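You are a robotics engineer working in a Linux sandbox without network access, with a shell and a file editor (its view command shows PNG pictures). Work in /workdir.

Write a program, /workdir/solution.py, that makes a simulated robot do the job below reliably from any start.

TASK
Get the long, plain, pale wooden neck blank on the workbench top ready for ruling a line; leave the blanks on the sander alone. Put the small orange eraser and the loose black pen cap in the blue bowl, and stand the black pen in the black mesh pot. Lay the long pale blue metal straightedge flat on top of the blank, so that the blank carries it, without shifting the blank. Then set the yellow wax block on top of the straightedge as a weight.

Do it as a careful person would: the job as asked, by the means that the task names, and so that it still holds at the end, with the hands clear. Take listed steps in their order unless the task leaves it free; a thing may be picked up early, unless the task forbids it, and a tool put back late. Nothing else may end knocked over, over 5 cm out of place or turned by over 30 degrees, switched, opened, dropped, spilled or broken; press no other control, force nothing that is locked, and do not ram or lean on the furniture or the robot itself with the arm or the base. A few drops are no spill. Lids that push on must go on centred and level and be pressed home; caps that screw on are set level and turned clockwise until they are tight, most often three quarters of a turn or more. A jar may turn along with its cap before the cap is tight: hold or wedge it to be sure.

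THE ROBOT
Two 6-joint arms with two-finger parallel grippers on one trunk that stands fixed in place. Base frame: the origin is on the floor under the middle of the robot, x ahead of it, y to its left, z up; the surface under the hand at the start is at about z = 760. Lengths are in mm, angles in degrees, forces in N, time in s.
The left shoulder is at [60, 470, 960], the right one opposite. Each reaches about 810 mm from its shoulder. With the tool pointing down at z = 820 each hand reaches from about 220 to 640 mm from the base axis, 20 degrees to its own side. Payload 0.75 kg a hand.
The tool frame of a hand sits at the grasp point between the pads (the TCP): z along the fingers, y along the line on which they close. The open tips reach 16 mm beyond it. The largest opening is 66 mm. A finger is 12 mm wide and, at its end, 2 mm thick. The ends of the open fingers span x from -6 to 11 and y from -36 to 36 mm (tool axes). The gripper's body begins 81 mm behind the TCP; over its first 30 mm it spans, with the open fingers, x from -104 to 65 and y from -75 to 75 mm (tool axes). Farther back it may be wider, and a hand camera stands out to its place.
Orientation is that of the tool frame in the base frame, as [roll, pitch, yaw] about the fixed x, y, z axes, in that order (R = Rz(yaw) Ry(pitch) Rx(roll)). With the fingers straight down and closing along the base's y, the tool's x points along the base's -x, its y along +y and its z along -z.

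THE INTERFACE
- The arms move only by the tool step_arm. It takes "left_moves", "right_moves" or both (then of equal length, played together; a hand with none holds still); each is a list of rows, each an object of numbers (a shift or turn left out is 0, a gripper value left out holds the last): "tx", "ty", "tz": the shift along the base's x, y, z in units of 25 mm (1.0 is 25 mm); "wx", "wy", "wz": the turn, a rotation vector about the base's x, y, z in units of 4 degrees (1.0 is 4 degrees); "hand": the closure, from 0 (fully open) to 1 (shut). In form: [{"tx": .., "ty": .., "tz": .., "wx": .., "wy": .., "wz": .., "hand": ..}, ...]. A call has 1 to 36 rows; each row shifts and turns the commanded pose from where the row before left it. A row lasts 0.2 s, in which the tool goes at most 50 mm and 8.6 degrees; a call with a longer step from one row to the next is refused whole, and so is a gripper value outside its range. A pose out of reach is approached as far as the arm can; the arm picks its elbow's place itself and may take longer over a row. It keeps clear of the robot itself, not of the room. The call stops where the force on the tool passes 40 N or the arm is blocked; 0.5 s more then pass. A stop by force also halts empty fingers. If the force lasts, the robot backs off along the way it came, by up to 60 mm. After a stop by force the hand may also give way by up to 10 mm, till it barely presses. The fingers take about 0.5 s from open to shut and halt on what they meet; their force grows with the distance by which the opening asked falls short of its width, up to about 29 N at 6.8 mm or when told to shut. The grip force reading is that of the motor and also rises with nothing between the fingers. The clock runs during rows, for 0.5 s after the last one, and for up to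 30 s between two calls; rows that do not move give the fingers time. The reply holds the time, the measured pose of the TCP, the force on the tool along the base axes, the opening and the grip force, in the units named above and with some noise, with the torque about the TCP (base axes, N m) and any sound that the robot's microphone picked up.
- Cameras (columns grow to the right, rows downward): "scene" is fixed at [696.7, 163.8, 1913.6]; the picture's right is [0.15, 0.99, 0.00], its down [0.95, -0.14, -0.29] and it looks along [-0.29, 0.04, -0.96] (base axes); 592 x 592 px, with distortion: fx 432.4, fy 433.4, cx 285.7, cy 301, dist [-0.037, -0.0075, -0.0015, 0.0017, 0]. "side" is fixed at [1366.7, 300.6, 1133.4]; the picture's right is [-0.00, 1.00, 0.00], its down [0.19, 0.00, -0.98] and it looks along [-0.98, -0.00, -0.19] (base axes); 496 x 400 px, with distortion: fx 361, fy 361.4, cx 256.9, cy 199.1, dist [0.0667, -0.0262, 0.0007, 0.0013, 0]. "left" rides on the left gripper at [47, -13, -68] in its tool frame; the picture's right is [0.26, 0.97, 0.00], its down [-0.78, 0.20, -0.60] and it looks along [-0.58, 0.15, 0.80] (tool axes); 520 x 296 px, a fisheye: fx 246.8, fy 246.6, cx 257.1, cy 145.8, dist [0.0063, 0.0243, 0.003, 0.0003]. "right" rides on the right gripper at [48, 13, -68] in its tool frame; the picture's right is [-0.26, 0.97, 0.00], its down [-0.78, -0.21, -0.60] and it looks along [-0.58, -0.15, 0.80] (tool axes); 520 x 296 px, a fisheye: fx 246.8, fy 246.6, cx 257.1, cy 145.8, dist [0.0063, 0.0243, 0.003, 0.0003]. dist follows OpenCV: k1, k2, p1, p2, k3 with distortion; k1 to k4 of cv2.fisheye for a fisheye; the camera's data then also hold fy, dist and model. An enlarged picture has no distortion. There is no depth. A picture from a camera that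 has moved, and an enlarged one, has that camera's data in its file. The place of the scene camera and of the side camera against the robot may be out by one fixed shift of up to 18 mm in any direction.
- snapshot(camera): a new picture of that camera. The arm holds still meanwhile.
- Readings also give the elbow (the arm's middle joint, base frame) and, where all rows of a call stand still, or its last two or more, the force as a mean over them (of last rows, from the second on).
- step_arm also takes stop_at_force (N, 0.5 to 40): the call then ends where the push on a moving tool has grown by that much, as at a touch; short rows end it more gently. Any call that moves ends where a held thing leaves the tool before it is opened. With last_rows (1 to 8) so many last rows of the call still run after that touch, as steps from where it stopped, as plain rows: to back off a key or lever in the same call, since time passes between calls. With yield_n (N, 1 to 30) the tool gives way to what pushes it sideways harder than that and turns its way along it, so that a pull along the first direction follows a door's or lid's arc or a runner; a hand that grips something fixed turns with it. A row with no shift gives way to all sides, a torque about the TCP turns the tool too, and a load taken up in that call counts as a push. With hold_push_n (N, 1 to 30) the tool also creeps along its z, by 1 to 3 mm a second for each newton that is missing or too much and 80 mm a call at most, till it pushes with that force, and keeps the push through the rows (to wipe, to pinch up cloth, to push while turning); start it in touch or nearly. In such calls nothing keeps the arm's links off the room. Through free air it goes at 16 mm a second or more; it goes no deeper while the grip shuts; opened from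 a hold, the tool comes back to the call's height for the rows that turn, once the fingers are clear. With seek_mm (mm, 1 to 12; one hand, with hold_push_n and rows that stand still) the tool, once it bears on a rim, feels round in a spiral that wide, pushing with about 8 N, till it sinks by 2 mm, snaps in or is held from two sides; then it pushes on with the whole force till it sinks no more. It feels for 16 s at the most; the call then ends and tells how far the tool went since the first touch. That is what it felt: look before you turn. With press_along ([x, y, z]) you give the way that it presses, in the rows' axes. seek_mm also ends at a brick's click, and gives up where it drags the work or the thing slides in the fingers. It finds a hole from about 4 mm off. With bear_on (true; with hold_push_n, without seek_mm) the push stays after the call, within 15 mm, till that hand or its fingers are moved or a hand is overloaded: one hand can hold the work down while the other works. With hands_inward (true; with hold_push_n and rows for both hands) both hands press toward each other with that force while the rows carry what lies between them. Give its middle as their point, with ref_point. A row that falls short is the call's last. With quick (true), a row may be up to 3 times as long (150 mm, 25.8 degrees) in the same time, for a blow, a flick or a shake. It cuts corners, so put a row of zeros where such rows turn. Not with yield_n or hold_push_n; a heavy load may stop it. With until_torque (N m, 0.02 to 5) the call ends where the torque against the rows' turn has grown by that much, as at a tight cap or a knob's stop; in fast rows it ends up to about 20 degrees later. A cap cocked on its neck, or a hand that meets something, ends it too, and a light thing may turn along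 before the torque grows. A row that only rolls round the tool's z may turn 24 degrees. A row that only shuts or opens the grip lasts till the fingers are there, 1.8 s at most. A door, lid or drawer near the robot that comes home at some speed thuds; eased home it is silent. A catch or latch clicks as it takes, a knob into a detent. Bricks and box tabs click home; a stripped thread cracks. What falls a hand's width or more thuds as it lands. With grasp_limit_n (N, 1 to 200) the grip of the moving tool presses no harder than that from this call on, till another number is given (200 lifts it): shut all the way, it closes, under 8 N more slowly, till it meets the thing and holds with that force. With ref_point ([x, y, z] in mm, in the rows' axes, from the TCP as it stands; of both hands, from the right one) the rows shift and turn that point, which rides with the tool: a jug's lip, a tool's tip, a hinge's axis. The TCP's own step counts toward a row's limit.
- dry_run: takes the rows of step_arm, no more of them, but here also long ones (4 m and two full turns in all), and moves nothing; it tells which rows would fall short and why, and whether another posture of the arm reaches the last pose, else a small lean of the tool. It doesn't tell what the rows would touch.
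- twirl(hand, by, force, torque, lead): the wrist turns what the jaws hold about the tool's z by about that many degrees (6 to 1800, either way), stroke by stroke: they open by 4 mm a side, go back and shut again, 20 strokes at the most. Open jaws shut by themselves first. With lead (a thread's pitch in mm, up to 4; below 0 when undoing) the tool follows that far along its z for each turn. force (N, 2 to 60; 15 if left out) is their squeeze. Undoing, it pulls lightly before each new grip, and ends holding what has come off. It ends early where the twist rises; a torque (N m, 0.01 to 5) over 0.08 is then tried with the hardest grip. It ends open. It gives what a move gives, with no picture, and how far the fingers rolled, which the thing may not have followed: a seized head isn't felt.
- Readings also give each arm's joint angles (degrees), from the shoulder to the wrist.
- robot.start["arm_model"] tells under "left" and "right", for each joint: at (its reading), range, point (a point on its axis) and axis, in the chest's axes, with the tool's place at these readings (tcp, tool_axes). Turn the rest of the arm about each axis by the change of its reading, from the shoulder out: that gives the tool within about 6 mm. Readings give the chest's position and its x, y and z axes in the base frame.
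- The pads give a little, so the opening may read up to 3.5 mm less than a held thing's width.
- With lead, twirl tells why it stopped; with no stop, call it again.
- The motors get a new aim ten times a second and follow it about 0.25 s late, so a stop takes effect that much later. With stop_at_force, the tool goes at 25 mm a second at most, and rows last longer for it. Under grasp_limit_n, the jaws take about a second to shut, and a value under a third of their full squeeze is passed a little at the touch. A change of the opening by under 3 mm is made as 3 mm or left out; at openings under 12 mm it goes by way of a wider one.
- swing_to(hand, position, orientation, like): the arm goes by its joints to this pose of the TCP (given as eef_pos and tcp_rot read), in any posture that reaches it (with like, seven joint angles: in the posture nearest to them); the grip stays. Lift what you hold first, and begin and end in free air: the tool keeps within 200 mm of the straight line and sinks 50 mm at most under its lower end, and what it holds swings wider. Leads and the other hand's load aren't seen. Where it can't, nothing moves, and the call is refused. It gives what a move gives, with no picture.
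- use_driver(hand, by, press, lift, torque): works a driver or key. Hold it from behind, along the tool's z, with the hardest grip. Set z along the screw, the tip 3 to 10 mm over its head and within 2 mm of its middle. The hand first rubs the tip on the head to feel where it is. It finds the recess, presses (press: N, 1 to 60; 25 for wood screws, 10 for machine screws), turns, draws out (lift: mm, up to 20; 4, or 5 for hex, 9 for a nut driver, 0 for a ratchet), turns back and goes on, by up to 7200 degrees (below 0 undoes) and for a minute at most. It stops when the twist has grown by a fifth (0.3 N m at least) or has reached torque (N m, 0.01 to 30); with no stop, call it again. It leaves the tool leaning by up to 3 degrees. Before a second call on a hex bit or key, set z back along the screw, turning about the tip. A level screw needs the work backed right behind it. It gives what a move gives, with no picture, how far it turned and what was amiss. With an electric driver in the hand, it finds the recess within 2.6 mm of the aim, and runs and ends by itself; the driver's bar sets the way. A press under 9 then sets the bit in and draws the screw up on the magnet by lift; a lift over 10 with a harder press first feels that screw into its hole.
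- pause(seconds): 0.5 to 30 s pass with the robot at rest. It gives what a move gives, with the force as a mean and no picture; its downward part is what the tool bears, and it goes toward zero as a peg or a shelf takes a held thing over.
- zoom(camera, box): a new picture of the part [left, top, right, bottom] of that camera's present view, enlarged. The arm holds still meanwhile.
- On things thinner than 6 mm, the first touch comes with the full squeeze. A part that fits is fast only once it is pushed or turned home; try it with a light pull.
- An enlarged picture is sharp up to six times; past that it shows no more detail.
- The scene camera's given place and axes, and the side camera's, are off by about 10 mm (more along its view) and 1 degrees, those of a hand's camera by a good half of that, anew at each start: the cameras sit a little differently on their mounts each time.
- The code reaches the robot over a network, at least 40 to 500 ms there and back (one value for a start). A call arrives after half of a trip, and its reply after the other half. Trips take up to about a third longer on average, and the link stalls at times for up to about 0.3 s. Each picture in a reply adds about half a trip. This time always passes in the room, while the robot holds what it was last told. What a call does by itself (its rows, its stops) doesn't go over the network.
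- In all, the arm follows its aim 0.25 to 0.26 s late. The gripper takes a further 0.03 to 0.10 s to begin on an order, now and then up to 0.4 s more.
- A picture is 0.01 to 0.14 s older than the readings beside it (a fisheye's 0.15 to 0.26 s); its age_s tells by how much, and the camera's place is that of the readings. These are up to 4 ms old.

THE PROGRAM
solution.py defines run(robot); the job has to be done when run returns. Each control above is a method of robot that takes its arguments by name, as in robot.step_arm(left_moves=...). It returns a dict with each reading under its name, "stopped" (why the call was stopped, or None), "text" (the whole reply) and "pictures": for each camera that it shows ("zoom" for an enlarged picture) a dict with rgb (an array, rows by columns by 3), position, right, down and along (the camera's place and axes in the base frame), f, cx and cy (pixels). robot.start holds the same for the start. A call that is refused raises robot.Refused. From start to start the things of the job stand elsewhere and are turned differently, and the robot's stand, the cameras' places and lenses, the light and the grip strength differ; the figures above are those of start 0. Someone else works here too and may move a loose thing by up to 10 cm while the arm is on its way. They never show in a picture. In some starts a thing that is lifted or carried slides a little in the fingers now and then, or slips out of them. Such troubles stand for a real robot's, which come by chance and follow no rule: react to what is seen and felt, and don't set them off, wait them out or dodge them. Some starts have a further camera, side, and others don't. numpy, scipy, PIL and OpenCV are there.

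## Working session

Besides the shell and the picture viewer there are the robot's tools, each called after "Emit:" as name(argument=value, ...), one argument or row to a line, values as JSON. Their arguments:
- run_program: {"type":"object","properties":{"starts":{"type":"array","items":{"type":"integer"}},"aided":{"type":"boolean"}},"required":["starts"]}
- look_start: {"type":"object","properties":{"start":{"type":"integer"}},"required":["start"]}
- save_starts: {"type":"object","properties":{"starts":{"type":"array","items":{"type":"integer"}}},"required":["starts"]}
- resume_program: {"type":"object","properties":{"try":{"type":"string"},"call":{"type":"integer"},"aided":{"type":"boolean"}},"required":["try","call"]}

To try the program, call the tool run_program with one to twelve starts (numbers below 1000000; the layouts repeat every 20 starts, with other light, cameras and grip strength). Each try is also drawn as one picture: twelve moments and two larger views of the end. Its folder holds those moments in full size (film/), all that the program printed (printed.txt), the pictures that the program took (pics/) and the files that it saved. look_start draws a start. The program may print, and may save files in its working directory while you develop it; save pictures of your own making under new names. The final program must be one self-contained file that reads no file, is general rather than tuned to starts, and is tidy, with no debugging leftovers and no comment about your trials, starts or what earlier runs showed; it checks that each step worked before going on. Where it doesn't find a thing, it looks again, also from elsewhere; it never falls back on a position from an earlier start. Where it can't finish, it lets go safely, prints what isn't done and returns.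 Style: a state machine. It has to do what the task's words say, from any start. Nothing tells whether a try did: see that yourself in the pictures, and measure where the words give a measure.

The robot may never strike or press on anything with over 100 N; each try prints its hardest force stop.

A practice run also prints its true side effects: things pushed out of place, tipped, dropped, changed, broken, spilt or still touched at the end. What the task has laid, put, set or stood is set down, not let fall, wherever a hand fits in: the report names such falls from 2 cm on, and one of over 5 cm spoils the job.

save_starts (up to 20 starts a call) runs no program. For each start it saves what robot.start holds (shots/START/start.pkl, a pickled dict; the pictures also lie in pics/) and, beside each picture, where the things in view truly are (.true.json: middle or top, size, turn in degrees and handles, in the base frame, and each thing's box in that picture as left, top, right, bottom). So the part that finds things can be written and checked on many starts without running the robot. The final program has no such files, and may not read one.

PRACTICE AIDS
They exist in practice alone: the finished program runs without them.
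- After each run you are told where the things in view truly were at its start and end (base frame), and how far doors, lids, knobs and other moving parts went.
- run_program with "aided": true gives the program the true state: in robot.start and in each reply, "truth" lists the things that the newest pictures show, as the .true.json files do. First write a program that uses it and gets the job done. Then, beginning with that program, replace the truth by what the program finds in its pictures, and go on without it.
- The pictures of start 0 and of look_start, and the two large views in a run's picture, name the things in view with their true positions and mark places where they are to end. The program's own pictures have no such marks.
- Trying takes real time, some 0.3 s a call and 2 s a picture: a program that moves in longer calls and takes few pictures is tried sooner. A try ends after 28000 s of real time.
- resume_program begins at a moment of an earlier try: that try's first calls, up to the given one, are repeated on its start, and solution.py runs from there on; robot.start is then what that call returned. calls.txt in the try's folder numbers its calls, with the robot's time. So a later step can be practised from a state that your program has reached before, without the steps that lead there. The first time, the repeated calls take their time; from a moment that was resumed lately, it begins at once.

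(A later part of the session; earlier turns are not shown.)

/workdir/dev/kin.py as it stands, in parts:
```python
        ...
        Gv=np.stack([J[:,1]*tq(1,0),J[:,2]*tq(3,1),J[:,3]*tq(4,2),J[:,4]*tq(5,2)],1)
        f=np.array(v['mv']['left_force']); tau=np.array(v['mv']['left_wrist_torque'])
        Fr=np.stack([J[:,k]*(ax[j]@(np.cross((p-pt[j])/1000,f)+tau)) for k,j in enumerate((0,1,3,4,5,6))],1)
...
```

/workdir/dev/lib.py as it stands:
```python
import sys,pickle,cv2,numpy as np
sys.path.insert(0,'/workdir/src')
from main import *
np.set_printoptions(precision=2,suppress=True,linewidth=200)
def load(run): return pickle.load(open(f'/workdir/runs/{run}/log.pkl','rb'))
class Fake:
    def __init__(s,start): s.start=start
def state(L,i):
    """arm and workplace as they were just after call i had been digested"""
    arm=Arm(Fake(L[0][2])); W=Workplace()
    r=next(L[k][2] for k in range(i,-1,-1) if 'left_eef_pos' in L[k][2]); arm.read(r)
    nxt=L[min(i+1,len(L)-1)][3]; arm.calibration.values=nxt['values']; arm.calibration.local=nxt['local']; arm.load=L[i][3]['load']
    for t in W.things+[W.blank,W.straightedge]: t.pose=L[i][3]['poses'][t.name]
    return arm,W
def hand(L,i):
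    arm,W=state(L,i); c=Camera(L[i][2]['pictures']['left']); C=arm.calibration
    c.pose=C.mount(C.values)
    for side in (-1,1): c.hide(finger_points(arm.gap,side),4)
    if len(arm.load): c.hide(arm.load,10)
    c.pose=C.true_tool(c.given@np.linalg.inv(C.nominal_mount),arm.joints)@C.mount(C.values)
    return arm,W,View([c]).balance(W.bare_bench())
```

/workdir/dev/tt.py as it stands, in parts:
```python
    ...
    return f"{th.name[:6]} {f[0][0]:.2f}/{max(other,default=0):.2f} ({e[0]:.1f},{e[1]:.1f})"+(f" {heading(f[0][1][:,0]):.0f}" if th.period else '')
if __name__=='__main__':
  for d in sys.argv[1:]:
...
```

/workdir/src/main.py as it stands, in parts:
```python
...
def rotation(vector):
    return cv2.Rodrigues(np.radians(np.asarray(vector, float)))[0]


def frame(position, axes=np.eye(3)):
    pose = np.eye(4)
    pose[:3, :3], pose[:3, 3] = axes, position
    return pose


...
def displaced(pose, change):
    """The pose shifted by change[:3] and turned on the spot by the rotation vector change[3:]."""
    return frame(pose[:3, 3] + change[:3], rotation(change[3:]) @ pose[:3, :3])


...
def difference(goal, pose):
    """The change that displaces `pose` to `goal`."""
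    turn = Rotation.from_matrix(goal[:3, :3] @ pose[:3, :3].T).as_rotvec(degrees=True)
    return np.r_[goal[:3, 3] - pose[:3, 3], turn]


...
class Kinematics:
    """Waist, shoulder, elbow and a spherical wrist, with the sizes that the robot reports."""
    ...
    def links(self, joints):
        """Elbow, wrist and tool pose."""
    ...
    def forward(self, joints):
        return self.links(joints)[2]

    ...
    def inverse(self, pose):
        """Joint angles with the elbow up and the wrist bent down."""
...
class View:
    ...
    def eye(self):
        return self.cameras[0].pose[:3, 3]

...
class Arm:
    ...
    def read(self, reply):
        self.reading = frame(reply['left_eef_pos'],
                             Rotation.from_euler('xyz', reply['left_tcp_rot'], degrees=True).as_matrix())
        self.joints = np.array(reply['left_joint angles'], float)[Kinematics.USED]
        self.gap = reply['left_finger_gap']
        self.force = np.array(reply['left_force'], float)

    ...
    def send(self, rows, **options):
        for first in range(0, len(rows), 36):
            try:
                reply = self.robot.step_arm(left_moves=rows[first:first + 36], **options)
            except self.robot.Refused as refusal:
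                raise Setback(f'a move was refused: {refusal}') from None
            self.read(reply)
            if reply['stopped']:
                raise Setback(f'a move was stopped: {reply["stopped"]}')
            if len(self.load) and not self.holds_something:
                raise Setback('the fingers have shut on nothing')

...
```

View /workdir/runs/009_start0/film.png

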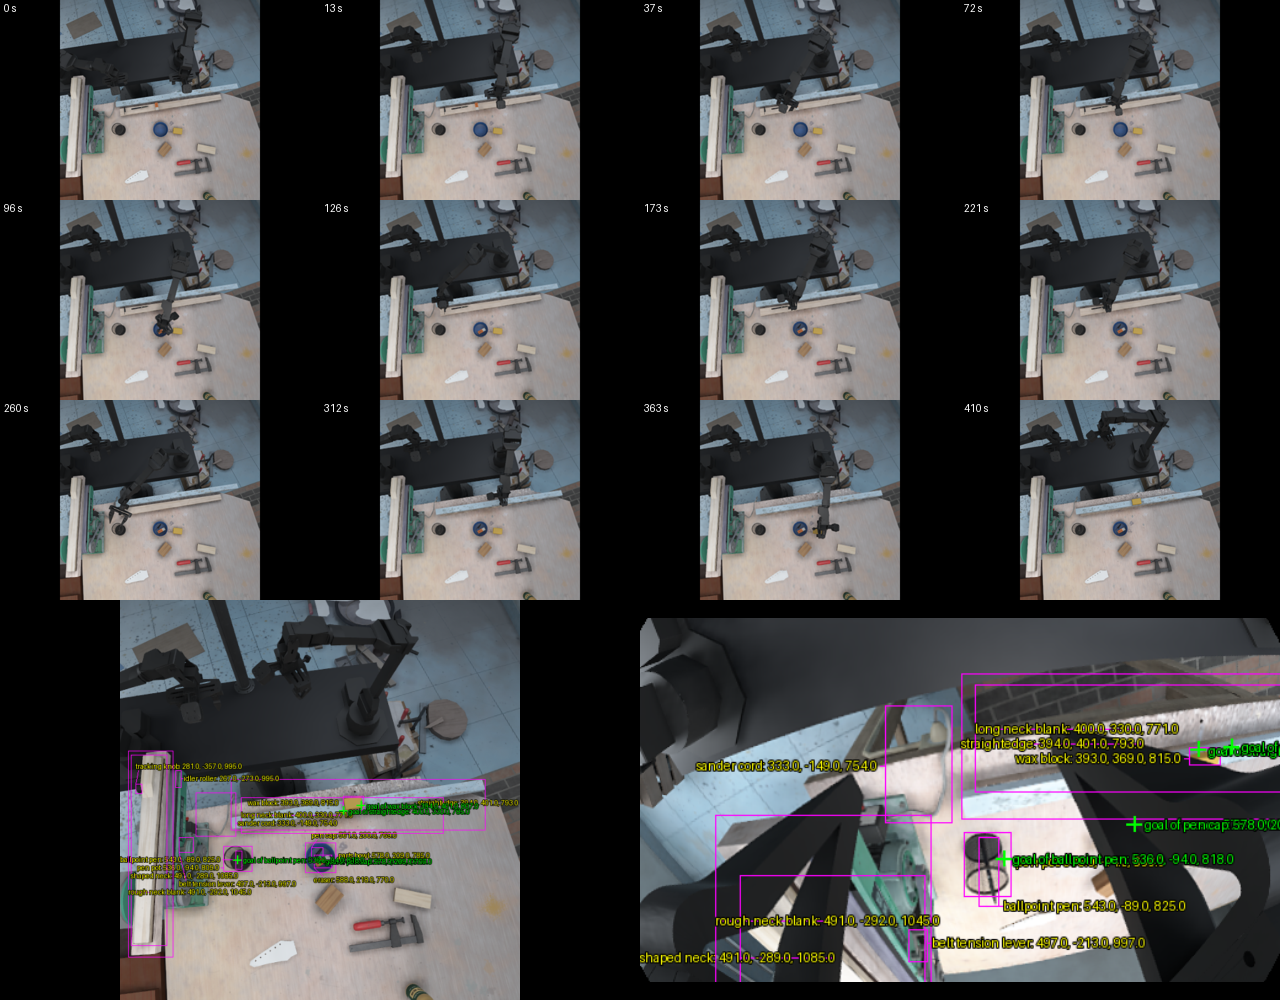

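```bash
cd /workdir/dev; cat > lag.py <<'E'
from lib import *
def series(run):
    L=load(run); S=L[0][2]; K=Kinematics(S)
    rd=lambda r: frame(r['left_eef_pos'],Rotation.from_euler('xyz',r['left_tcp_rot'],degrees=True).as_matrix())
    cmd=rd(S); out=[]
    for i,e in enumerate(L):
        n,k,r=e[:3]
        if 'left_eef_pos' not in r: continue
        for q in k.get('left_moves',[]):
            cmd=displaced(cmd,np.array([q.get(a,0) for a in('tx','ty','tz','wx','wy','wz')])*np.repeat([25,4],3))
        T=rd(r); q=K.inverse(T); J=np.array([difference(K.forward(q+0.01*d),K.forward(q))/0.01 for d in np.eye(6)]) # per deg
        tau=J[:,:3]@np.array(r['left_force'])*57.3/1000+J[:,3:]@np.array(r['left_wrist_torque'])
        out.append((i,n,q,K.inverse(cmd),tau,r))
    return K,out
if __name__=='__main__':
    K,out=series(sys.argv[1]); a,b=int(sys.argv[2]),int(sys.argv[3])
    f=lambda v,p=1:' '.join(f'{x:6.{p}f}' for x in v)
    for p,o in zip(out,out[1:]):
        if a<=o[0]<=b: print(f'{o[0]:3d}{o[1][0]} dq',f(o[2]-p[2]),' lag',f(o[3]-o[2],2),' tau',f(o[4],2))
E
python3 lag.py 009_start0 1 70;  python3 lag.py 009_start0 137 216
```

```text
  1s dq    0.0    0.0   -0.0   -0.1    0.0    0.0  lag  -0.00  -0.02   0.00   0.09  -0.01  -0.00  tau  -0.25   0.12  -0.20  -0.12  -0.14  -0.06
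  2s dq   61.5   -3.2  -11.9    0.2   15.9   -8.2  lag   0.45  -1.12  -0.07  -0.17  -0.11   0.10  tau  -0.51   2.25   1.97  -0.47  -0.76   0.03
  8s dq  -59.4   15.9    8.9   -0.7  -27.6    9.8  lag  -0.15   0.48  -0.46   0.10   0.26   0.03  tau   0.55  -1.08   0.60   0.25   1.05  -0.04
  9s dq   -0.2    1.6   -0.6    0.4    0.5    0.4  lag  -0.02   0.88  -1.19   0.20   0.56  -0.05  tau  -0.25   1.68   5.49  -0.03   2.57   0.00
 10p dq    0.0    0.0   -0.1    0.0    0.1    0.0  lag  -0.03   0.84  -1.10   0.20   0.51  -0.07  tau  -0.30   1.16   4.52  -0.11   2.18   0.00
 12s dq   -9.9    0.0   17.5    0.8  -16.0 -100.3  lag   0.60  -0.73   0.50  -1.00  -1.13   0.97  tau   0.18  -0.97  -3.88   0.02  -1.66  -0.00
 13p dq   -0.0   -0.0    0.1    0.0   -0.0   -0.0  lag   0.61  -0.71   0.43  -1.00  -1.08   0.98  tau   0.47  -1.01  -3.96   0.16  -1.71  -0.02
 15s dq   -4.9    3.4   -5.6   -1.3    2.4  145.1  lag  -0.26   0.54  -0.59   0.53  -0.04  -0.08  tau   0.54   0.97   4.57   0.18   2.33  -0.07
 16s dq   -0.4   -0.0    0.5    0.5   -2.1    0.1  lag  -0.25   0.02   0.21   0.64  -0.51  -0.33  tau   0.06  -1.49  -2.40  -0.01  -0.53   0.01
 17p dq   -0.0   -0.0    0.1   -0.0   -0.0   -0.0  lag  -0.23   0.04   0.14   0.64  -0.46  -0.32  tau   0.40  -1.61  -2.24   0.12  -0.37  -0.00
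 19s dq   13.0   14.1  -20.9    1.0   -7.5  -67.3  lag   0.23   0.52  -1.36  -0.20   0.46   0.16  tau  -0.30   1.11   5.22  -0.00   3.53   0.09
 20s dq    0.2    0.2   -0.9   -0.2   -0.0    0.0  lag   0.42   0.40  -1.27  -0.83   0.39   0.58  tau  -0.37   1.34   4.65  -0.07   2.69   0.03
 21p dq   -0.0    0.1   -0.1    0.0    0.1   -0.1  lag   0.42   0.34  -1.15  -0.86   0.31   0.69  tau  -0.44   1.51   5.15  -0.09   2.92   0.02
 23s dq   22.1   -3.0    5.2    3.1  -10.5   10.5  lag   0.36  -1.40  -0.56  -0.13   0.18   0.41  tau  -0.73   0.35  -4.82  -0.11  -3.06  -0.02
 24s dq    0.3   -1.7    0.8    1.2   -0.4   -0.5  lag   0.19  -1.48  -0.73  -0.34   0.35   0.50  tau  -0.36   0.20  -5.19   0.05  -3.16   0.00
 25p dq    0.0   -0.0    0.0   -0.0    0.0    0.0  lag   0.17  -1.45  -0.76  -0.33   0.35   0.48  tau  -1.02   0.38  -4.91  -0.19  -3.06  -0.05
 27s dq   -2.7    0.7    7.1   -7.9   15.2   31.9  lag  -0.07   0.80  -0.47   0.28   0.64  -0.03  tau   0.20  -2.00  -1.82   0.14  -0.71   0.04
 28s dq   -0.6    2.7    0.2    1.3    0.0   -1.1  lag  -0.15   0.97  -0.70   0.30   0.29   0.05  tau   0.48  -2.26  -2.19   0.10  -0.28   0.00
 29s dq   -0.0    0.0    0.0   -0.2   -0.1    0.6  lag  -0.14   0.95  -0.74   0.45   0.35  -0.51  tau  -0.11  -2.12  -2.13   0.02  -0.20   0.04
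 30p dq   -0.0   -0.1    0.1   -0.0   -0.1   -0.0  lag  -0.12   1.01  -0.88   0.45   0.43  -0.49  tau  -0.04  -2.26  -1.86   0.06  -0.01   0.05
 32s dq   -0.9    5.2   -0.4    0.1   -4.1   -2.3  lag  -0.21   0.77  -1.33   0.57   0.08  -0.48  tau   0.10   0.67   4.91   0.25   3.32   0.07
 33s dq   -0.3    1.9   -0.2    0.2   -3.0   -0.4  lag  -0.07   0.65  -0.77   0.47  -0.07  -0.07  tau   0.10  -0.68   1.42  -0.05   1.51  -0.03
 34s dq    0.0    0.6    0.6    0.0   -1.5    0.4  lag   0.06   0.70  -0.61   0.33   0.26  -0.06  tau  -0.30  -1.63   0.00  -0.10   0.46  -0.01
 35s dq    0.0    0.2    0.6   -0.1   -0.6    0.1  lag   0.17   0.97  -0.98   0.24   0.65  -0.10  tau  -0.08  -3.12  -2.52  -0.06  -0.30  -0.01
 36s dq    0.1    0.7    0.0    0.1   -0.0   -0.1  lag   0.19   0.85  -1.33   0.09   0.67   0.00  tau  -0.80  -0.51   2.70  -0.20   2.00   0.03
 37s dq    0.3    0.1   -0.3   -0.2    0.1    0.5  lag  -0.15   0.74  -1.07   0.34   0.61  -0.49  tau   0.15  -2.31   0.07  -0.03   1.05  -0.03
 38s dq   -0.4   -4.9   -2.7    0.1    9.8   -0.7  lag  -0.11  -1.53  -1.37   0.33   0.63  -0.06  tau   0.57   3.82   2.59   0.22  -0.16  -0.02
 39s dq   -0.0   -2.0   -0.9   -0.0    0.4    0.3  lag  -0.02  -1.68  -1.03   0.35   0.39   0.04  tau   0.03   3.69   2.30   0.11  -0.28   0.05
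 40s dq  -10.6   23.1  -40.4   -2.8    4.2  106.1  lag  -0.29  -0.43   0.26   0.75  -1.41  -0.18  tau  -0.52   1.67   5.96  -0.13   4.62  -0.05
 41s dq   -1.2   -0.2    4.2    3.3   -5.4   -1.8  lag  -0.46  -1.49   1.31   1.21  -1.87  -1.20  tau   0.37  -2.62  -4.16  -0.02  -2.24  -0.03
 42s dq   -0.3   -0.0    1.3    0.7   -0.6   -1.5  lag  -0.29  -2.54   1.00   0.87  -1.65  -0.63  tau   0.08  -0.98  -5.45  -0.09  -3.94  -0.03
 43p dq   -0.0   -0.0    0.1    0.0   -0.0   -0.0  lag  -0.29  -2.50   0.94   0.87  -1.64  -0.62  tau   0.56  -1.14  -5.31   0.12  -3.79   0.01
 45s dq   -0.0   -0.1    4.0   -0.5   -5.9    0.2  lag  -0.21  -1.41   0.90   1.09  -1.85  -0.74  tau  -0.80  -2.12  -4.25  -0.17  -2.35   0.02
 46s dq    0.0    0.6    0.6    0.1   -1.8   -0.0  lag  -0.16  -0.12   0.36   1.17  -1.20  -0.73  tau  -0.06  -3.41  -3.00  -0.20  -0.90  -0.11
 47s dq   -0.0    1.7    0.1    0.3   -0.1    0.0  lag  -0.09  -0.12  -0.25   0.95  -0.85  -0.74  tau  -0.49  -0.09   2.80  -0.11   2.28  -0.00
 48s dq    0.1    0.8   -0.2    0.0   -0.2    0.1  lag  -0.09  -0.08  -0.49   0.75  -1.34  -0.91  tau  -0.40   1.78   5.72  -0.05   4.09   0.02
 49s dq    0.0    0.6   -0.7   -0.3   -0.6   -0.3  lag  -0.14  -0.26  -0.00   0.86  -1.65  -0.77  tau   0.35   1.03   5.38   0.03   4.11  -0.05
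 50s dq    0.0    0.0   -0.1   -0.0    0.1    0.0  lag  -0.15  -0.30   0.11   0.86  -1.72  -0.78  tau  -0.36   1.24   2.50  -0.11   1.38   0.00
 51s dq    0.0   -3.2   -2.2   -0.1    7.2    0.4  lag  -0.20  -2.91  -0.06   0.87  -0.87  -0.69  tau  -0.36   4.80   2.79  -0.04   0.19  -0.00
 52s dq   -0.0   -2.4   -0.7    0.1    1.3   -0.1  lag  -0.21  -2.86  -0.04   0.87  -1.09  -0.62  tau  -0.07   4.16   1.56  -0.10  -0.61  -0.02
 53s dq    0.0   -0.1   -0.0   -0.0   -0.0    0.1  lag  -0.26  -2.75  -0.03   0.90  -1.07  -0.70  tau  -0.50   2.09  -1.89  -0.08  -2.23   0.06
 54p dq   -0.0   -0.1    0.1   -0.0   -0.1    0.0  lag  -0.25  -2.65  -0.13   0.92  -0.93  -0.72  tau  -0.25   1.50  -1.97  -0.03  -2.07   0.02
 56s dq   40.7   -4.0    9.2  -26.5   -7.2  -60.6  lag   0.02  -2.48  -0.40   0.85   0.19  -0.94  tau   1.09   0.71  -4.29  -0.18  -3.53   0.10
 57s dq    2.1   -0.3    3.6   -7.0   -2.6    7.7  lag  -0.05  -2.35  -0.45   0.96  -0.16  -0.83  tau   1.47   1.08  -4.54  -0.36  -3.46   0.04
 58s dq    0.0   -0.0    0.1    0.1   -0.3    0.0  lag  -0.06  -2.30  -0.59   0.86   0.11  -0.83  tau   0.72   1.66  -1.75  -0.18  -1.99  -0.08
 59p dq    0.0   -0.0   -0.0    0.0    0.0   -0.0  lag  -0.07  -2.26  -0.58   0.84   0.06  -0.80  tau   0.93   1.93  -1.43  -0.02  -1.88  -0.06
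 61s dq    0.1   -0.2    0.1   -0.2    0.1    0.9  lag  -0.25  -1.87  -0.80   0.92   0.18  -0.72  tau   1.70   0.69  -3.48  -0.11  -2.89   0.03
 62s dq   -0.0   -0.1    0.1    0.0   -0.1   -0.1  lag  -0.23  -1.81  -0.88   0.90   0.25  -0.61  tau   1.13   1.27  -3.13  -0.15  -2.79   0.06
 63p dq   -0.0   -0.0    0.0    0.0   -0.0   -0.0  lag  -0.22  -1.78  -0.90   0.90   0.26  -0.61  tau   1.67   0.81  -3.14  -0.05  -2.67   0.05
 65s dq   -3.6    3.6   -9.3    3.2    2.3   -6.2  lag  -0.29  -0.01  -1.07   0.78   0.17  -0.71  tau  -1.91   1.61   5.90   0.50   3.89  -0.06
 66s dq   -0.1    2.9    0.6   -1.3   -2.1    1.6  lag  -0.30   0.21  -0.76   0.88   0.01  -0.84  tau  -1.04  -1.61   0.67  -0.06   1.08   0.03
 67s dq    0.0    1.8    0.6   -0.9   -1.7    1.1  lag  -0.33   0.11  -0.65   1.01  -0.05  -0.77  tau  -0.82  -1.52   1.49  -0.08   1.66  -0.04
 68s dq   -0.1    0.6    0.8   -0.5   -1.6    1.1  lag  -0.23   0.36  -1.19   1.04   0.52  -0.93  tau  -0.06  -2.93  -1.49  -0.27   0.23   0.06
 69s dq    0.0    0.6   -0.1   -0.2    0.0    0.4  lag  -0.15   0.52  -1.56   0.92   0.61  -1.00  tau  -0.05  -1.92   0.03  -0.02   0.94   0.03
 70s dq    0.0    0.4   -0.1   -0.5    0.0    0.5  lag  -0.12   0.57  -1.83   1.12   0.40  -1.30  tau  -2.02  -0.23   3.70   0.29   3.00   0.04
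137s dq  -40.7  -49.5   63.9   93.5   32.3   -3.6  lag   0.60  -1.07   0.15  -0.91  -0.04   1.63  tau   0.65   0.08  -4.42   0.01  -3.31  -0.08
138s dq   -2.3    2.3    3.5    3.8   -8.4   -4.6  lag   0.55   0.43   0.37  -1.04  -0.96   1.32  tau   0.51  -1.48  -1.04   0.14   0.29  -0.05
139s dq   -0.0    1.6    0.2    0.0   -1.2   -0.4  lag   0.54   0.45   0.27  -1.12  -0.58   1.23  tau  -0.08  -2.00  -1.98  -0.02   0.13   0.04
140s dq    0.1    0.1    0.1   -0.1   -0.1    0.1  lag   0.49   0.32   0.19  -1.02  -0.50   1.10  tau  -0.14  -1.61  -1.55  -0.04   0.03   0.02
141p dq   -0.0   -0.0    0.1   -0.0   -0.1   -0.0  lag   0.50   0.32   0.13  -1.01  -0.45   1.10  tau   0.17  -1.40  -1.11   0.11   0.18   0.00
144s dq    2.3    4.9    2.5   -0.1   -7.4    2.1  lag   0.65   0.53  -0.05  -1.07  -0.27   1.47  tau  -0.11  -1.78  -1.92   0.01  -0.06   0.04
145s dq   -0.0    3.0    0.6    0.7   -3.5   -0.6  lag   0.79   0.68  -0.25  -1.72  -0.22   2.32  tau   0.35  -1.97  -1.57   0.01   0.11  -0.07
146s dq    0.1    1.7   -0.0   -0.1   -1.5    0.2  lag   0.88   0.67  -0.18  -2.26  -0.49   2.99  tau  -0.04  -1.74  -1.05   0.06   0.36   0.06
147s dq    0.1    1.0    0.1   -0.7   -1.2    0.8  lag   0.87   0.43  -0.07  -2.12  -0.45   2.88  tau   0.28  -1.94  -1.32   0.12   0.23   0.01
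148s dq   -0.0    0.0    0.1   -0.0   -0.1   -0.0  lag   0.87   0.60   0.04  -1.93  -0.87   2.72  tau  -0.12  -1.17  -0.08  -0.02   0.48   0.02
149s dq    0.1    0.2    0.1   -0.1   -0.7    0.3  lag   0.79   0.62   0.01  -1.68  -0.57   2.22  tau  -0.09  -2.06  -2.35   0.04  -0.34   0.06
150s dq    0.0   -0.0    0.1   -0.1   -0.1    0.1  lag   0.75   0.64  -0.06  -1.62  -0.42   2.13  tau  -0.54  -2.59  -2.24  -0.07  -0.15   0.06
151s dq   -0.2   -6.2   -0.7    0.5    9.8   -1.0  lag   0.86  -1.32  -0.88  -1.42  -0.14   2.09  tau   0.61   4.27   2.83   0.21  -0.57  -0.08
152s dq    0.0   -1.6   -0.9   -0.0    0.5    0.6  lag   0.92  -1.42  -0.95  -1.61  -0.40   1.93  tau   0.20   4.29   3.10   0.15  -0.16  -0.01
153s dq   -2.8    8.6  -15.3   -0.2    4.6   -3.3  lag   0.29  -0.00  -0.70  -1.16  -0.40   1.26  tau   0.13   2.57   6.15   0.12   2.57   0.01
154s dq   -0.4    0.7   -0.0    0.1    0.1   -0.3  lag   0.25   0.35  -0.48  -1.16  -0.04   1.36  tau   0.41  -0.02   0.62   0.20   0.35  -0.01
155p dq   -0.0   -0.0    0.1   -0.0   -0.1   -0.0  lag   0.26   0.36  -0.54  -1.15   0.01   1.37  tau   0.36  -0.54   0.07   0.17   0.20  -0.01
158s dq   -0.2    2.1    0.1   -0.0   -0.7    0.1  lag   0.41   0.20  -0.09  -1.12  -0.77   1.26  tau  -0.11  -0.41  -0.04  -0.08   0.21  -0.03
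159s dq   -0.1    0.7    0.5    0.4   -1.6   -0.5  lag   0.70   0.26   0.15  -1.53  -1.15   1.71  tau   0.07  -0.78  -1.29  -0.09  -0.16  -0.06
160s dq    0.1    0.4    0.8   -0.2   -1.7    0.0  lag   0.91   0.35  -0.29  -1.74  -0.39   2.11  tau  -0.32  -1.38  -1.65  -0.13  -0.10   0.07
161s dq    0.3    0.1   -0.0   -0.7    0.1    0.7  lag   0.84   0.65  -0.62  -1.17  -0.08   1.70  tau  -1.01  -0.53   3.00  -0.18   1.67  -0.00
162s dq    0.0    0.0   -0.1    0.2    0.1   -0.1  lag   0.74   0.91  -0.87  -0.78   0.11   1.43  tau  -0.25  -0.09   3.65  -0.34   1.82  -0.05
163s dq   -0.2    0.3   -0.5    0.5    0.8   -0.6  lag   0.85   0.89  -0.59  -0.89  -0.47   1.72  tau  -0.04  -1.62   3.95  -0.22   2.48  -0.02
164s dq    0.0    0.0    0.0    0.2   -0.3   -0.1  lag   0.94   0.86  -0.32  -1.22  -0.70   2.16  tau  -0.66  -3.80  -1.24  -0.48   0.82  -0.01
165s dq    0.1    0.0   -0.0   -0.1    0.0    0.2  lag   0.95   0.81  -0.02  -1.39  -0.96   2.42  tau  -0.78  -2.94  -0.89  -0.35   0.42  -0.06
166s dq    0.0    0.0    0.0   -0.0   -0.0    0.0  lag   0.96   0.76   0.27  -1.57  -1.20   2.68  tau  -0.88  -3.84  -2.83  -0.39  -0.22  -0.06
167s dq   -0.0   -0.0    0.1   -0.0   -0.1    0.0  lag   0.96   0.79   0.21  -1.53  -1.08   2.66  tau  -0.10  -0.17   0.11   0.08   0.24   0.06
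168s dq    0.3   -7.0   -1.6   -0.2   10.8    1.1  lag   0.71  -1.12  -1.09  -1.24   0.07   1.37  tau  -0.33   3.11   1.76  -0.04  -0.64   0.03
169s dq   -0.2   -1.1   -2.1    0.0    1.4   -1.0  lag   0.66  -1.64  -0.65  -1.20  -0.17   1.43  tau   0.69   3.47   2.22   0.26  -0.51  -0.01
170s dq    0.0    0.0   -0.1   -0.1    0.1    0.0  lag   0.62  -1.67  -0.59  -1.08  -0.22   1.42  tau  -0.17  -0.09  -0.03   0.01   0.21   0.04
171p dq   -0.0   -0.0    0.0   -0.0   -0.0   -0.0  lag   0.64  -1.66  -0.59  -1.08  -0.22   1.44  tau   0.19  -0.52  -0.40   0.18   0.14   0.02
174s dq    1.6   35.3  -57.5   -0.1   17.2  166.0  lag  -0.33   0.38  -1.85   0.81   0.74  -0.20  tau   0.13   2.18   5.99   0.17   4.29  -0.02
175s dq   -0.2   -0.1    5.0    0.1   -6.4    0.3  lag  -0.45  -2.25  -0.19   1.32  -0.18  -0.85  tau   1.00  -1.12  -6.14   0.18  -4.53   0.01
176s dq   -0.1   -2.3    1.6    0.5   -0.9   -0.2  lag  -0.48  -2.30  -0.68   1.35   0.08  -1.25  tau  -0.10  -1.14  -6.59  -0.18  -4.79   0.01
177s dq   -0.0   -0.0   -0.0    0.0    0.0   -0.0  lag  -0.47  -2.28  -0.67   1.35   0.06  -1.24  tau  -0.10  -0.79  -6.00  -0.10  -4.45   0.03
178p dq    0.0   -0.1    0.2    0.0   -0.2    0.0  lag  -0.47  -2.17  -0.84   1.34   0.22  -1.24  tau   0.35  -0.42  -5.61   0.01  -4.28  -0.03
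180s dq   -1.3    1.9   -0.8    0.5   -2.7   -2.0  lag  -0.37   0.21  -1.52   1.00   0.12  -0.81  tau  -0.12   1.34   5.76  -0.10   4.52  -0.03
181s dq   -0.0    0.1   -0.1    0.0    0.1   -0.0  lag  -0.36   0.16  -1.39   1.00   0.05  -0.80  tau   0.27   1.32   5.44   0.03   4.25  -0.01
182s dq   -0.1   -1.1   -5.8    0.1    9.0   -0.2  lag  -0.25  -2.37  -1.66   0.82   0.73  -0.28  tau   0.14   4.97   2.81  -0.04  -0.01  -0.01
183s dq    0.0   -2.3   -1.0   -0.2    1.3    0.6  lag  -0.17  -2.51  -1.14   0.88   0.24  -0.56  tau  -0.35   4.90   2.67  -0.22  -0.13  -0.04
184s dq   65.0  -51.5   22.0    2.9   40.4  -77.9  lag   0.01  -1.05  -1.26   0.10   0.94  -0.39  tau  -0.48   2.70   2.01  -0.39  -0.95   0.01
185s dq    3.6   -4.4    7.0   -3.2   -4.8    1.5  lag   0.12  -0.58  -0.39  -0.39   0.40   0.05  tau  -0.22   0.07  -4.14  -0.17  -2.13  -0.06
186s dq    0.3    0.1    0.6   -0.6   -0.4    0.5  lag  -0.23  -0.05  -0.19  -0.19   0.24   0.07  tau   0.38  -0.68  -2.79   0.20  -0.80  -0.03
191s dq  -67.5   57.2  -21.0   -0.6  -42.4   77.5  lag  -0.44   0.15  -1.73   1.02   0.52  -0.32  tau   0.28   2.69   6.79   0.08   4.54  -0.09
192s dq   -0.3    0.1   -1.3    1.0    0.0   -0.1  lag  -0.43  -0.07  -1.36   1.07   0.33  -0.77  tau   0.30   2.20   5.88   0.06   3.86  -0.01
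193s dq   -0.0    0.0   -0.1   -0.0    0.1    0.1  lag  -0.43  -0.11  -1.27   1.08   0.27  -0.87  tau   0.45   2.04   5.22   0.14   3.38   0.01
194p dq   -0.1    0.1   -0.2    0.0    0.1   -0.2  lag  -0.37  -0.17  -1.10   1.06   0.16  -0.70  tau   0.66   2.39   5.18   0.15   3.26  -0.02
196s dq   -0.6    3.9   -1.1    0.0   -2.7   -1.0  lag  -0.70   0.06  -1.14   1.25  -0.19  -0.98  tau   0.76   2.50   6.52   0.35   4.75   0.03
197s dq   -0.6    1.3    0.1    0.4   -2.5   -0.3  lag  -0.38   0.32  -0.72   1.04   0.05  -1.00  tau   0.27  -3.84  -2.97  -0.07  -0.70  -0.03
198s dq    0.1    0.7    0.9    0.0   -1.0   -0.4  lag  -0.17   0.51  -1.07   0.78   0.52  -0.60  tau  -0.15  -3.04  -2.43  -0.12  -0.54  -0.02
199s dq    0.2    1.0   -0.1   -0.6    0.2    0.6  lag  -0.16   0.22  -1.18   1.10   0.14  -0.76  tau  -0.75   1.44   5.17  -0.06   3.70   0.05
200s dq    0.0    0.0   -0.1    0.0   -0.1    0.0  lag  -0.19   0.19  -1.12   1.10   0.21  -0.79  tau  -0.37   1.25   4.72   0.06   3.36   0.04
201s dq    0.0   -2.2   -3.3    0.3    7.9    0.0  lag  -0.23  -2.67  -1.03   1.02  -0.01  -0.75  tau  -0.23   4.62   1.95  -0.12  -0.58   0.00
202s dq    0.0   -3.0    0.0   -0.0   -0.3   -0.3  lag  -0.31  -2.25  -1.37   1.06   0.24  -0.56  tau   0.18   1.79  -2.14  -0.03  -2.43  -0.04
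203s dq    3.8  -31.8   47.0    1.3   -1.4 -160.8  lag   0.64  -1.49  -0.21  -1.18  -0.33   0.78  tau  -0.09  -0.08  -5.35   0.10  -3.24   0.05
204s dq    1.1   -1.7    6.9   -1.9  -10.4    1.1  lag   0.49  -1.76   0.11  -1.11  -0.59   1.18  tau  -0.43   0.37  -4.82  -0.18  -2.88   0.05
205p dq    0.0   -0.0    0.0   -0.0   -0.0   -0.1  lag   0.48  -1.73   0.07  -1.11  -0.57   1.27  tau   0.21   0.46  -4.12   0.09  -2.50   0.01
208s dq    0.2   -0.1    2.3    0.4   -4.1    0.7  lag   0.62   0.49  -0.22  -1.18  -0.82   1.36  tau   0.08  -1.63  -2.30  -0.09  -0.49  -0.03
209s dq    0.2    2.7    0.1    0.1   -1.3    0.1  lag   0.56   0.64  -0.52  -1.21  -0.55   1.22  tau  -0.26  -0.68   1.33  -0.04   1.48   0.03
210s dq    0.1    1.1   -0.0   -0.0   -1.0   -0.2  lag   0.44   0.85  -0.36  -1.24  -0.80   1.30  tau  -0.25  -1.26   1.78  -0.03   1.56   0.04
211s dq    0.0    0.7   -0.1   -0.1   -0.7   -0.0  lag   0.32   0.84   0.04  -1.20  -0.96   1.41  tau  -0.13  -2.74  -1.63   0.04   0.50   0.06
212s dq   -0.0    0.1    0.4    0.0   -1.0    0.1  lag   0.24   1.22   0.18  -1.19  -0.72   1.46  tau   0.37  -4.84  -4.05   0.06  -0.12  -0.04
213s dq   -0.1    0.0    0.0    0.1   -0.1   -0.1  lag   0.24   1.58   0.30  -1.29  -0.41   1.56  tau   0.49  -5.65  -2.58  -0.00   0.27  -0.04
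214s dq   -0.1    1.0    0.3   -0.1    0.1    0.1  lag   0.34   0.53   0.01  -1.17  -0.46   1.46  tau   0.19  -2.09  -1.66  -0.01  -0.15  -0.02
215s dq   -0.0   -6.5   -3.6    0.1   12.1   -0.1  lag   0.45  -1.55  -0.62  -1.08  -0.27   1.33  tau   0.29   3.13   2.20   0.23  -0.46   0.05
216s dq   -0.0   -1.9   -1.1   -0.2    0.6    0.1  lag   0.59  -1.49  -0.36  -1.02  -0.66   1.42  tau  -0.37   3.24   2.12  -0.07  -0.53   0.02
```

```bash
cd /workdir/dev; cat > lag2.py <<'E'
from lib import *
rd=lambda r: frame(r['left_eef_pos'],Rotation.from_euler('xyz',r['left_tcp_rot'],degrees=True).as_matrix())
def data(run):
    L=load(run); S=L[0][2]; K=Kinematics(S); out=[]; P=np.zeros(3); R=np.eye(3)
    for i,e in enumerate(L):
        n,k,r=e[:3]
        if 'left_eef_pos' not in r: continue
        if r.get('stopped'): break
        for q in k.get('left_moves',[]):
            d=np.array([q.get(a,0) for a in('tx','ty','tz','wx','wy','wz')])*np.repeat([25,4],3); P=P+d[:3]; R=rotation(d[3:])@R
        out.append((i,K.inverse(rd(r)),P,R,r))
    return K,rd(S),out
def fit(run,show=False):
    K,T0,out=data(run); Q=np.array([o[1] for o in out]); dq=np.diff(Q,axis=0,prepend=Q[:1]); m=np.abs(dq)>0.8
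    G=[]
    for q in Q:
        e,w,T=K.links(q); h=lambda p,o: np.hypot(*(p-K.shoulder)[:2])-np.hypot(*(o-K.shoulder)[:2]); G.append([0,h(w,K.shoulder)/400,h(w,e)/300,0,h(T[:3,3],w)/200,0])
    G=np.array(G)
    def lag(x):
        T=displaced(T0,x[:6]); return np.array([K.inverse(frame(T[:3,3]+o[2],o[3]@T[:3,:3])) for o in out])-Q
    def res(x): return np.r_[((lag(x)-x[6:12]-x[12:18]*np.sign(dq)-x[18:24]*G)[m]),x[:6]*0.01,x[18:]*0.01]
    x=least_squares(res,np.zeros(24),loss='soft_l1',f_scale=0.3).x
    r=lag(x)-x[6:12]-x[18:24]*G
    print(run,'T0',x[:6],'const',x[6:12],'fric',x[12:18],'grav',x[18:],'rms',np.array([np.std((r-x[12:18]*np.sign(dq))[m[:,j],j]) for j in range(6)]))
    return out,dq,r
if __name__=='__main__':
    for run in sys.argv[1:]: out,dq,r=fit(run)
    f=lambda v,p=1:' '.join(f'{x:6.{p}f}' for x in v)
    for o,d,l in list(zip(out,dq,r))[:62]: print(f'{o[0]:3d} dq',f(d),' lag',f(l,2), 'rot',o[4]['left_tcp_rot'] if o[0]==0 else '')
E
python3 lag2.py 003_start1 004_start2 004_start5 004_start13 008_start0 009_start0
```

```text
Traceback (most recent call last):
  File "/workdir/dev/lag2.py", line 27, in <module>
    for run in sys.argv[1:]: out,dq,r=fit(run)
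                                      ~~~^^^^^
  File "/workdir/dev/lag2.py", line 14, in fit
    K,T0,out=data(run); Q=np.array([o[1] for o in out]); dq=np.diff(Q,axis=0,prepend=Q[:1]); m=np.abs(dq)>0.8
             ~~~~^^^^^
  File "/workdir/dev/lag2.py", line 4, in data
    L=load(run); S=L[0][2]; K=Kinematics(S); out=[]; P=np.zeros(3); R=np.eye(3)
                   ~~~~^^^
IndexError: tuple index out of range
```

```bash
cd /workdir/dev; python3 - <<'E'
from lib import *
L=load('004_start2'); print(type(L),len(L)); print([ (type(x), x if not isinstance(x,dict) else list(x)[:6]) for x in L[0]]); print([ (type(x), x if not isinstance(x,dict) else list(x)[:6]) for x in L[1]]);print([ (type(x), x if not isinstance(x,dict) else list(x)[:6]) for x in L[2]])
E
python3 lag2.py 008_start0 009_start0
```

```text
<class 'list'> 30
[(<class 'str'>, 'start'), (<class 'dict'>, ['stopped', 'text', 'time', 'left_eef_pos', 'left_tcp_rot', 'left_force'])]
[(<class 'str'>, 'move'), (<class 'dict'>, ['stopped', 'text', 'time', 'left_eef_pos', 'left_tcp_rot', 'left_force'])]
[(<class 'str'>, 'move'), (<class 'dict'>, ['stopped', 'text', 'time', 'left_eef_pos', 'left_tcp_rot', 'left_force'])]
008_start0 T0 [ 0.46  1.08  4.16 -0.29 -0.66 -0.01] const [-0.12  0.87  0.16  0.09  0.11 -0.21] fric [0.18 0.99 0.44 0.09 0.26 0.08] grav [ 0.   -2.07 -0.65 -0.   -0.11  0.  ] rms [0.15 0.15 0.25 0.18 0.27 0.24]
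009_start0 T0 [-0.04  0.13  2.24 -0.21 -0.8   0.04] const [ 0.06  0.2  -0.26 -0.05 -0.1   0.16] fric [0.13 1.14 0.39 0.11 0.2  0.11] grav [-0.   -1.2  -0.23  0.   -0.05  0.  ] rms [0.13 0.28 0.36 0.27 0.3  0.3 ]
  0 dq    0.0    0.0    0.0    0.0    0.0    0.0  lag  -0.03   0.18   0.63  -0.02  -0.32  -0.10 rot [179.9, -0.4, 180.0]
  1 dq    0.0    0.0   -0.0   -0.1    0.0    0.0  lag  -0.04   0.16   0.63   0.08  -0.33  -0.10 rot 
  2 dq   61.5   -3.2  -11.9    0.2   15.9   -8.2  lag   0.35  -0.91   0.37  -0.06  -0.37  -0.04 rot 
  8 dq  -59.4   15.9    8.9   -0.7  -27.6    9.8  lag  -0.18   0.78   0.39   0.06  -0.21  -0.04 rot 
  9 dq   -0.2    1.6   -0.6    0.4    0.5    0.4  lag  -0.04   1.19  -0.33   0.15   0.08  -0.12 rot 
 10 dq    0.0    0.0   -0.1    0.0    0.1    0.0  lag  -0.06   1.15  -0.24   0.15   0.03  -0.14 rot 
 12 dq   -9.9    0.0   17.5    0.8  -16.0 -100.3  lag   0.05  -0.06   0.72  -0.02  -0.57  -0.08 rot 
 13 dq   -0.0   -0.0    0.1    0.0   -0.0   -0.0  lag   0.06  -0.04   0.65  -0.02  -0.52  -0.07 rot 
 15 dq   -4.9    3.4   -5.6   -1.3    2.4  145.1  lag   0.01   0.95   0.08  -0.12  -0.17   0.42 rot 
 16 dq   -0.4   -0.0    0.5    0.5   -2.1    0.1  lag   0.03   0.43   0.88  -0.04  -0.64   0.22 rot 
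 17 dq   -0.0   -0.0    0.1   -0.0   -0.0   -0.0  lag   0.04   0.45   0.81  -0.04  -0.59   0.23 rot 
 19 dq   13.0   14.1  -20.9    1.0   -7.5  -67.3  lag   0.06   1.07  -0.23   0.15  -0.28  -0.24 rot 
 20 dq    0.2    0.2   -0.9   -0.2   -0.0    0.0  lag   0.25   0.96  -0.14  -0.48  -0.37   0.19 rot 
 21 dq   -0.0    0.1   -0.1    0.0    0.1   -0.1  lag   0.25   0.91  -0.01  -0.51  -0.44   0.30 rot 
 23 dq   22.1   -3.0    5.2    3.1  -10.5   10.5  lag   0.27  -0.84   0.55   0.04  -0.62   0.17 rot 
 24 dq    0.3   -1.7    0.8    1.2   -0.4   -0.5  lag   0.11  -0.93   0.36  -0.16  -0.44   0.26 rot 
 25 dq    0.0   -0.0    0.0   -0.0    0.0    0.0  lag   0.09  -0.90   0.33  -0.15  -0.44   0.24 rot 
 27 dq   -2.7    0.7    7.1   -7.9   15.2   31.9  lag   0.02   1.21   0.54  -0.09   0.09   0.21 rot 
 28 dq   -0.6    2.7    0.2    1.3    0.0   -1.1  lag  -0.06   1.38   0.33  -0.05  -0.28   0.28 rot 
 29 dq   -0.0    0.0    0.0   -0.2   -0.1    0.6  lag  -0.04   1.36   0.29   0.10  -0.22  -0.28 rot 
 30 dq   -0.0   -0.1    0.1   -0.0   -0.1   -0.0  lag  -0.03   1.42   0.15   0.10  -0.14  -0.27 rot 
 32 dq   -0.9    5.2   -0.4    0.1   -4.1   -2.3  lag  -0.14   1.19  -0.23   0.23  -0.57  -0.25 rot 
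 33 dq   -0.3    1.9   -0.2    0.2   -3.0   -0.4  lag   0.00   1.08   0.35   0.11  -0.74   0.19 rot 
 34 dq    0.0    0.6    0.6    0.0   -1.5    0.4  lag   0.13   1.13   0.52  -0.04  -0.42   0.22 rot 
 35 dq    0.0    0.2    0.6   -0.1   -0.6    0.1  lag   0.25   1.39   0.14  -0.13  -0.04   0.18 rot 
 36 dq    0.1    0.7    0.0    0.1   -0.0   -0.1  lag   0.26   1.27  -0.20  -0.27  -0.02   0.28 rot 
 37 dq    0.3    0.1   -0.3   -0.2    0.1    0.5  lag  -0.07   1.16   0.06  -0.03  -0.08  -0.21 rot 
 38 dq   -0.4   -4.9   -2.7    0.1    9.8   -0.7  lag  -0.03  -1.09  -0.31   0.02   0.02   0.13 rot 
 39 dq   -0.0   -2.0   -0.9   -0.0    0.4    0.3  lag   0.06  -1.22   0.01   0.03  -0.21   0.24 rot 
 40 dq  -10.6   23.1  -40.4   -2.8    4.2  106.1  lag  -0.12   1.32  -0.30   0.06  -0.02   0.19 rot 
 41 dq   -1.2   -0.2    4.2    3.3   -5.4   -1.8  lag  -0.28   0.14   0.90   0.42  -0.57  -0.66 rot 
 42 dq   -0.3   -0.0    1.3    0.7   -0.6   -1.5  lag  -0.11  -0.93   0.61   0.05  -0.37  -0.07 rot 
 43 dq   -0.0   -0.0    0.1    0.0   -0.0   -0.0  lag  -0.11  -0.89   0.55   0.05  -0.36  -0.06 rot 
 45 dq   -0.0   -0.1    4.0   -0.5   -5.9    0.2  lag  -0.03   0.11   0.61   0.21  -0.61  -0.06 rot 
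 46 dq    0.0    0.6    0.6    0.1   -1.8   -0.0  lag   0.03   1.37   0.10   0.27   0.03  -0.03 rot 
 47 dq   -0.0    1.7    0.1    0.3   -0.1    0.0  lag   0.09   1.36  -0.49   0.06   0.37  -0.04 rot 
 48 dq    0.1    0.8   -0.2    0.0   -0.2    0.1  lag   0.09   1.41  -0.72  -0.15  -0.12  -0.20 rot 
 49 dq    0.0    0.6   -0.7   -0.3   -0.6   -0.3  lag   0.04   1.22  -0.22  -0.06  -0.43  -0.04 rot 
 50 dq    0.0    0.0   -0.1   -0.0    0.1    0.0  lag   0.03   1.18  -0.11  -0.06  -0.51  -0.05 rot 
 51 dq    0.0   -3.2   -2.2   -0.1    7.2    0.4  lag  -0.02  -1.31  -0.44   0.05   0.41  -0.13 rot 
 52 dq   -0.0   -2.4   -0.7    0.1    1.3   -0.1  lag  -0.03  -1.24  -0.47   0.06   0.21  -0.06 rot 
 53 dq    0.0   -0.1   -0.0   -0.0   -0.0    0.1  lag  -0.08  -1.12  -0.47   0.09   0.23  -0.14 rot 
 54 dq   -0.0   -0.1    0.1   -0.0   -0.1    0.0  lag  -0.07  -1.03  -0.56   0.11   0.38  -0.17 rot 
 56 dq   40.7   -4.0    9.2  -26.5   -7.2  -60.6  lag   0.19  -1.52   0.62  -0.18  -0.08  -0.15 rot 
 57 dq    2.1   -0.3    3.6   -7.0   -2.6    7.7  lag   0.11  -1.35   0.50  -0.18  -0.29   0.08 rot 
 58 dq    0.0   -0.0    0.1    0.1   -0.3    0.0  lag   0.10  -1.31   0.36  -0.27  -0.02   0.07 rot 
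 59 dq    0.0   -0.0   -0.0    0.0    0.0   -0.0  lag   0.09  -1.26   0.37  -0.29  -0.07   0.10 rot 
 61 dq    0.1   -0.2    0.1   -0.2    0.1    0.9  lag  -0.08  -0.87   0.13  -0.21   0.07   0.18 rot 
 62 dq   -0.0   -0.1    0.1    0.0   -0.1   -0.1  lag  -0.06  -0.81   0.06  -0.23   0.14   0.28 rot 
 63 dq   -0.0   -0.0    0.0    0.0   -0.0   -0.0  lag  -0.06  -0.79   0.03  -0.23   0.15   0.29 rot 
 65 dq   -3.6    3.6   -9.3    3.2    2.3   -6.2  lag  -0.14   1.00  -0.00  -0.31  -0.10   0.14 rot 
 66 dq   -0.1    2.9    0.6   -1.3   -2.1    1.6  lag  -0.16   1.22   0.33  -0.27  -0.26   0.08 rot 
 67 dq    0.0    1.8    0.6   -0.9   -1.7    1.1  lag  -0.19   1.11   0.45  -0.17  -0.31   0.21 rot 
 68 dq   -0.1    0.6    0.8   -0.5   -1.6    1.1  lag  -0.08   1.37  -0.09  -0.18   0.27   0.10 rot 
 69 dq    0.0    0.6   -0.1   -0.2    0.0    0.4  lag  -0.01   1.52  -0.45  -0.30   0.37   0.03 rot 
 70 dq    0.0    0.4   -0.1   -0.5    0.0    0.5  lag   0.02   1.57  -0.72  -0.11   0.15  -0.26 rot 
 71 dq    0.1    0.3   -0.5   -0.3    0.2   -0.0  lag  -0.04   1.28  -0.18   0.15  -0.02  -0.26 rot 
 72 dq    0.0   -3.3   -1.8    4.0    6.3   -5.4  lag  -0.07  -1.31  -0.65   0.32   0.28  -0.73 rot 
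 73 dq    0.0   -2.1   -1.4    0.5    0.8   -1.0  lag  -0.14  -1.49  -0.24   0.11  -0.11  -0.28 rot 
 74 dq  -38.5    0.0   -8.5   36.9   17.8  -97.7  lag  -0.29   1.05  -0.11   0.25   0.01  -0.34 rot 
 75 dq    0.1   -0.1    4.5   -3.2   -5.5   -0.4  lag   0.11   1.53  -0.01   0.01   0.05   0.02 rot 
 76 dq    0.3    0.6    0.2   -0.1   -0.1    0.4  lag   0.26   1.56  -0.33  -0.20   0.30   0.12 rot 
```

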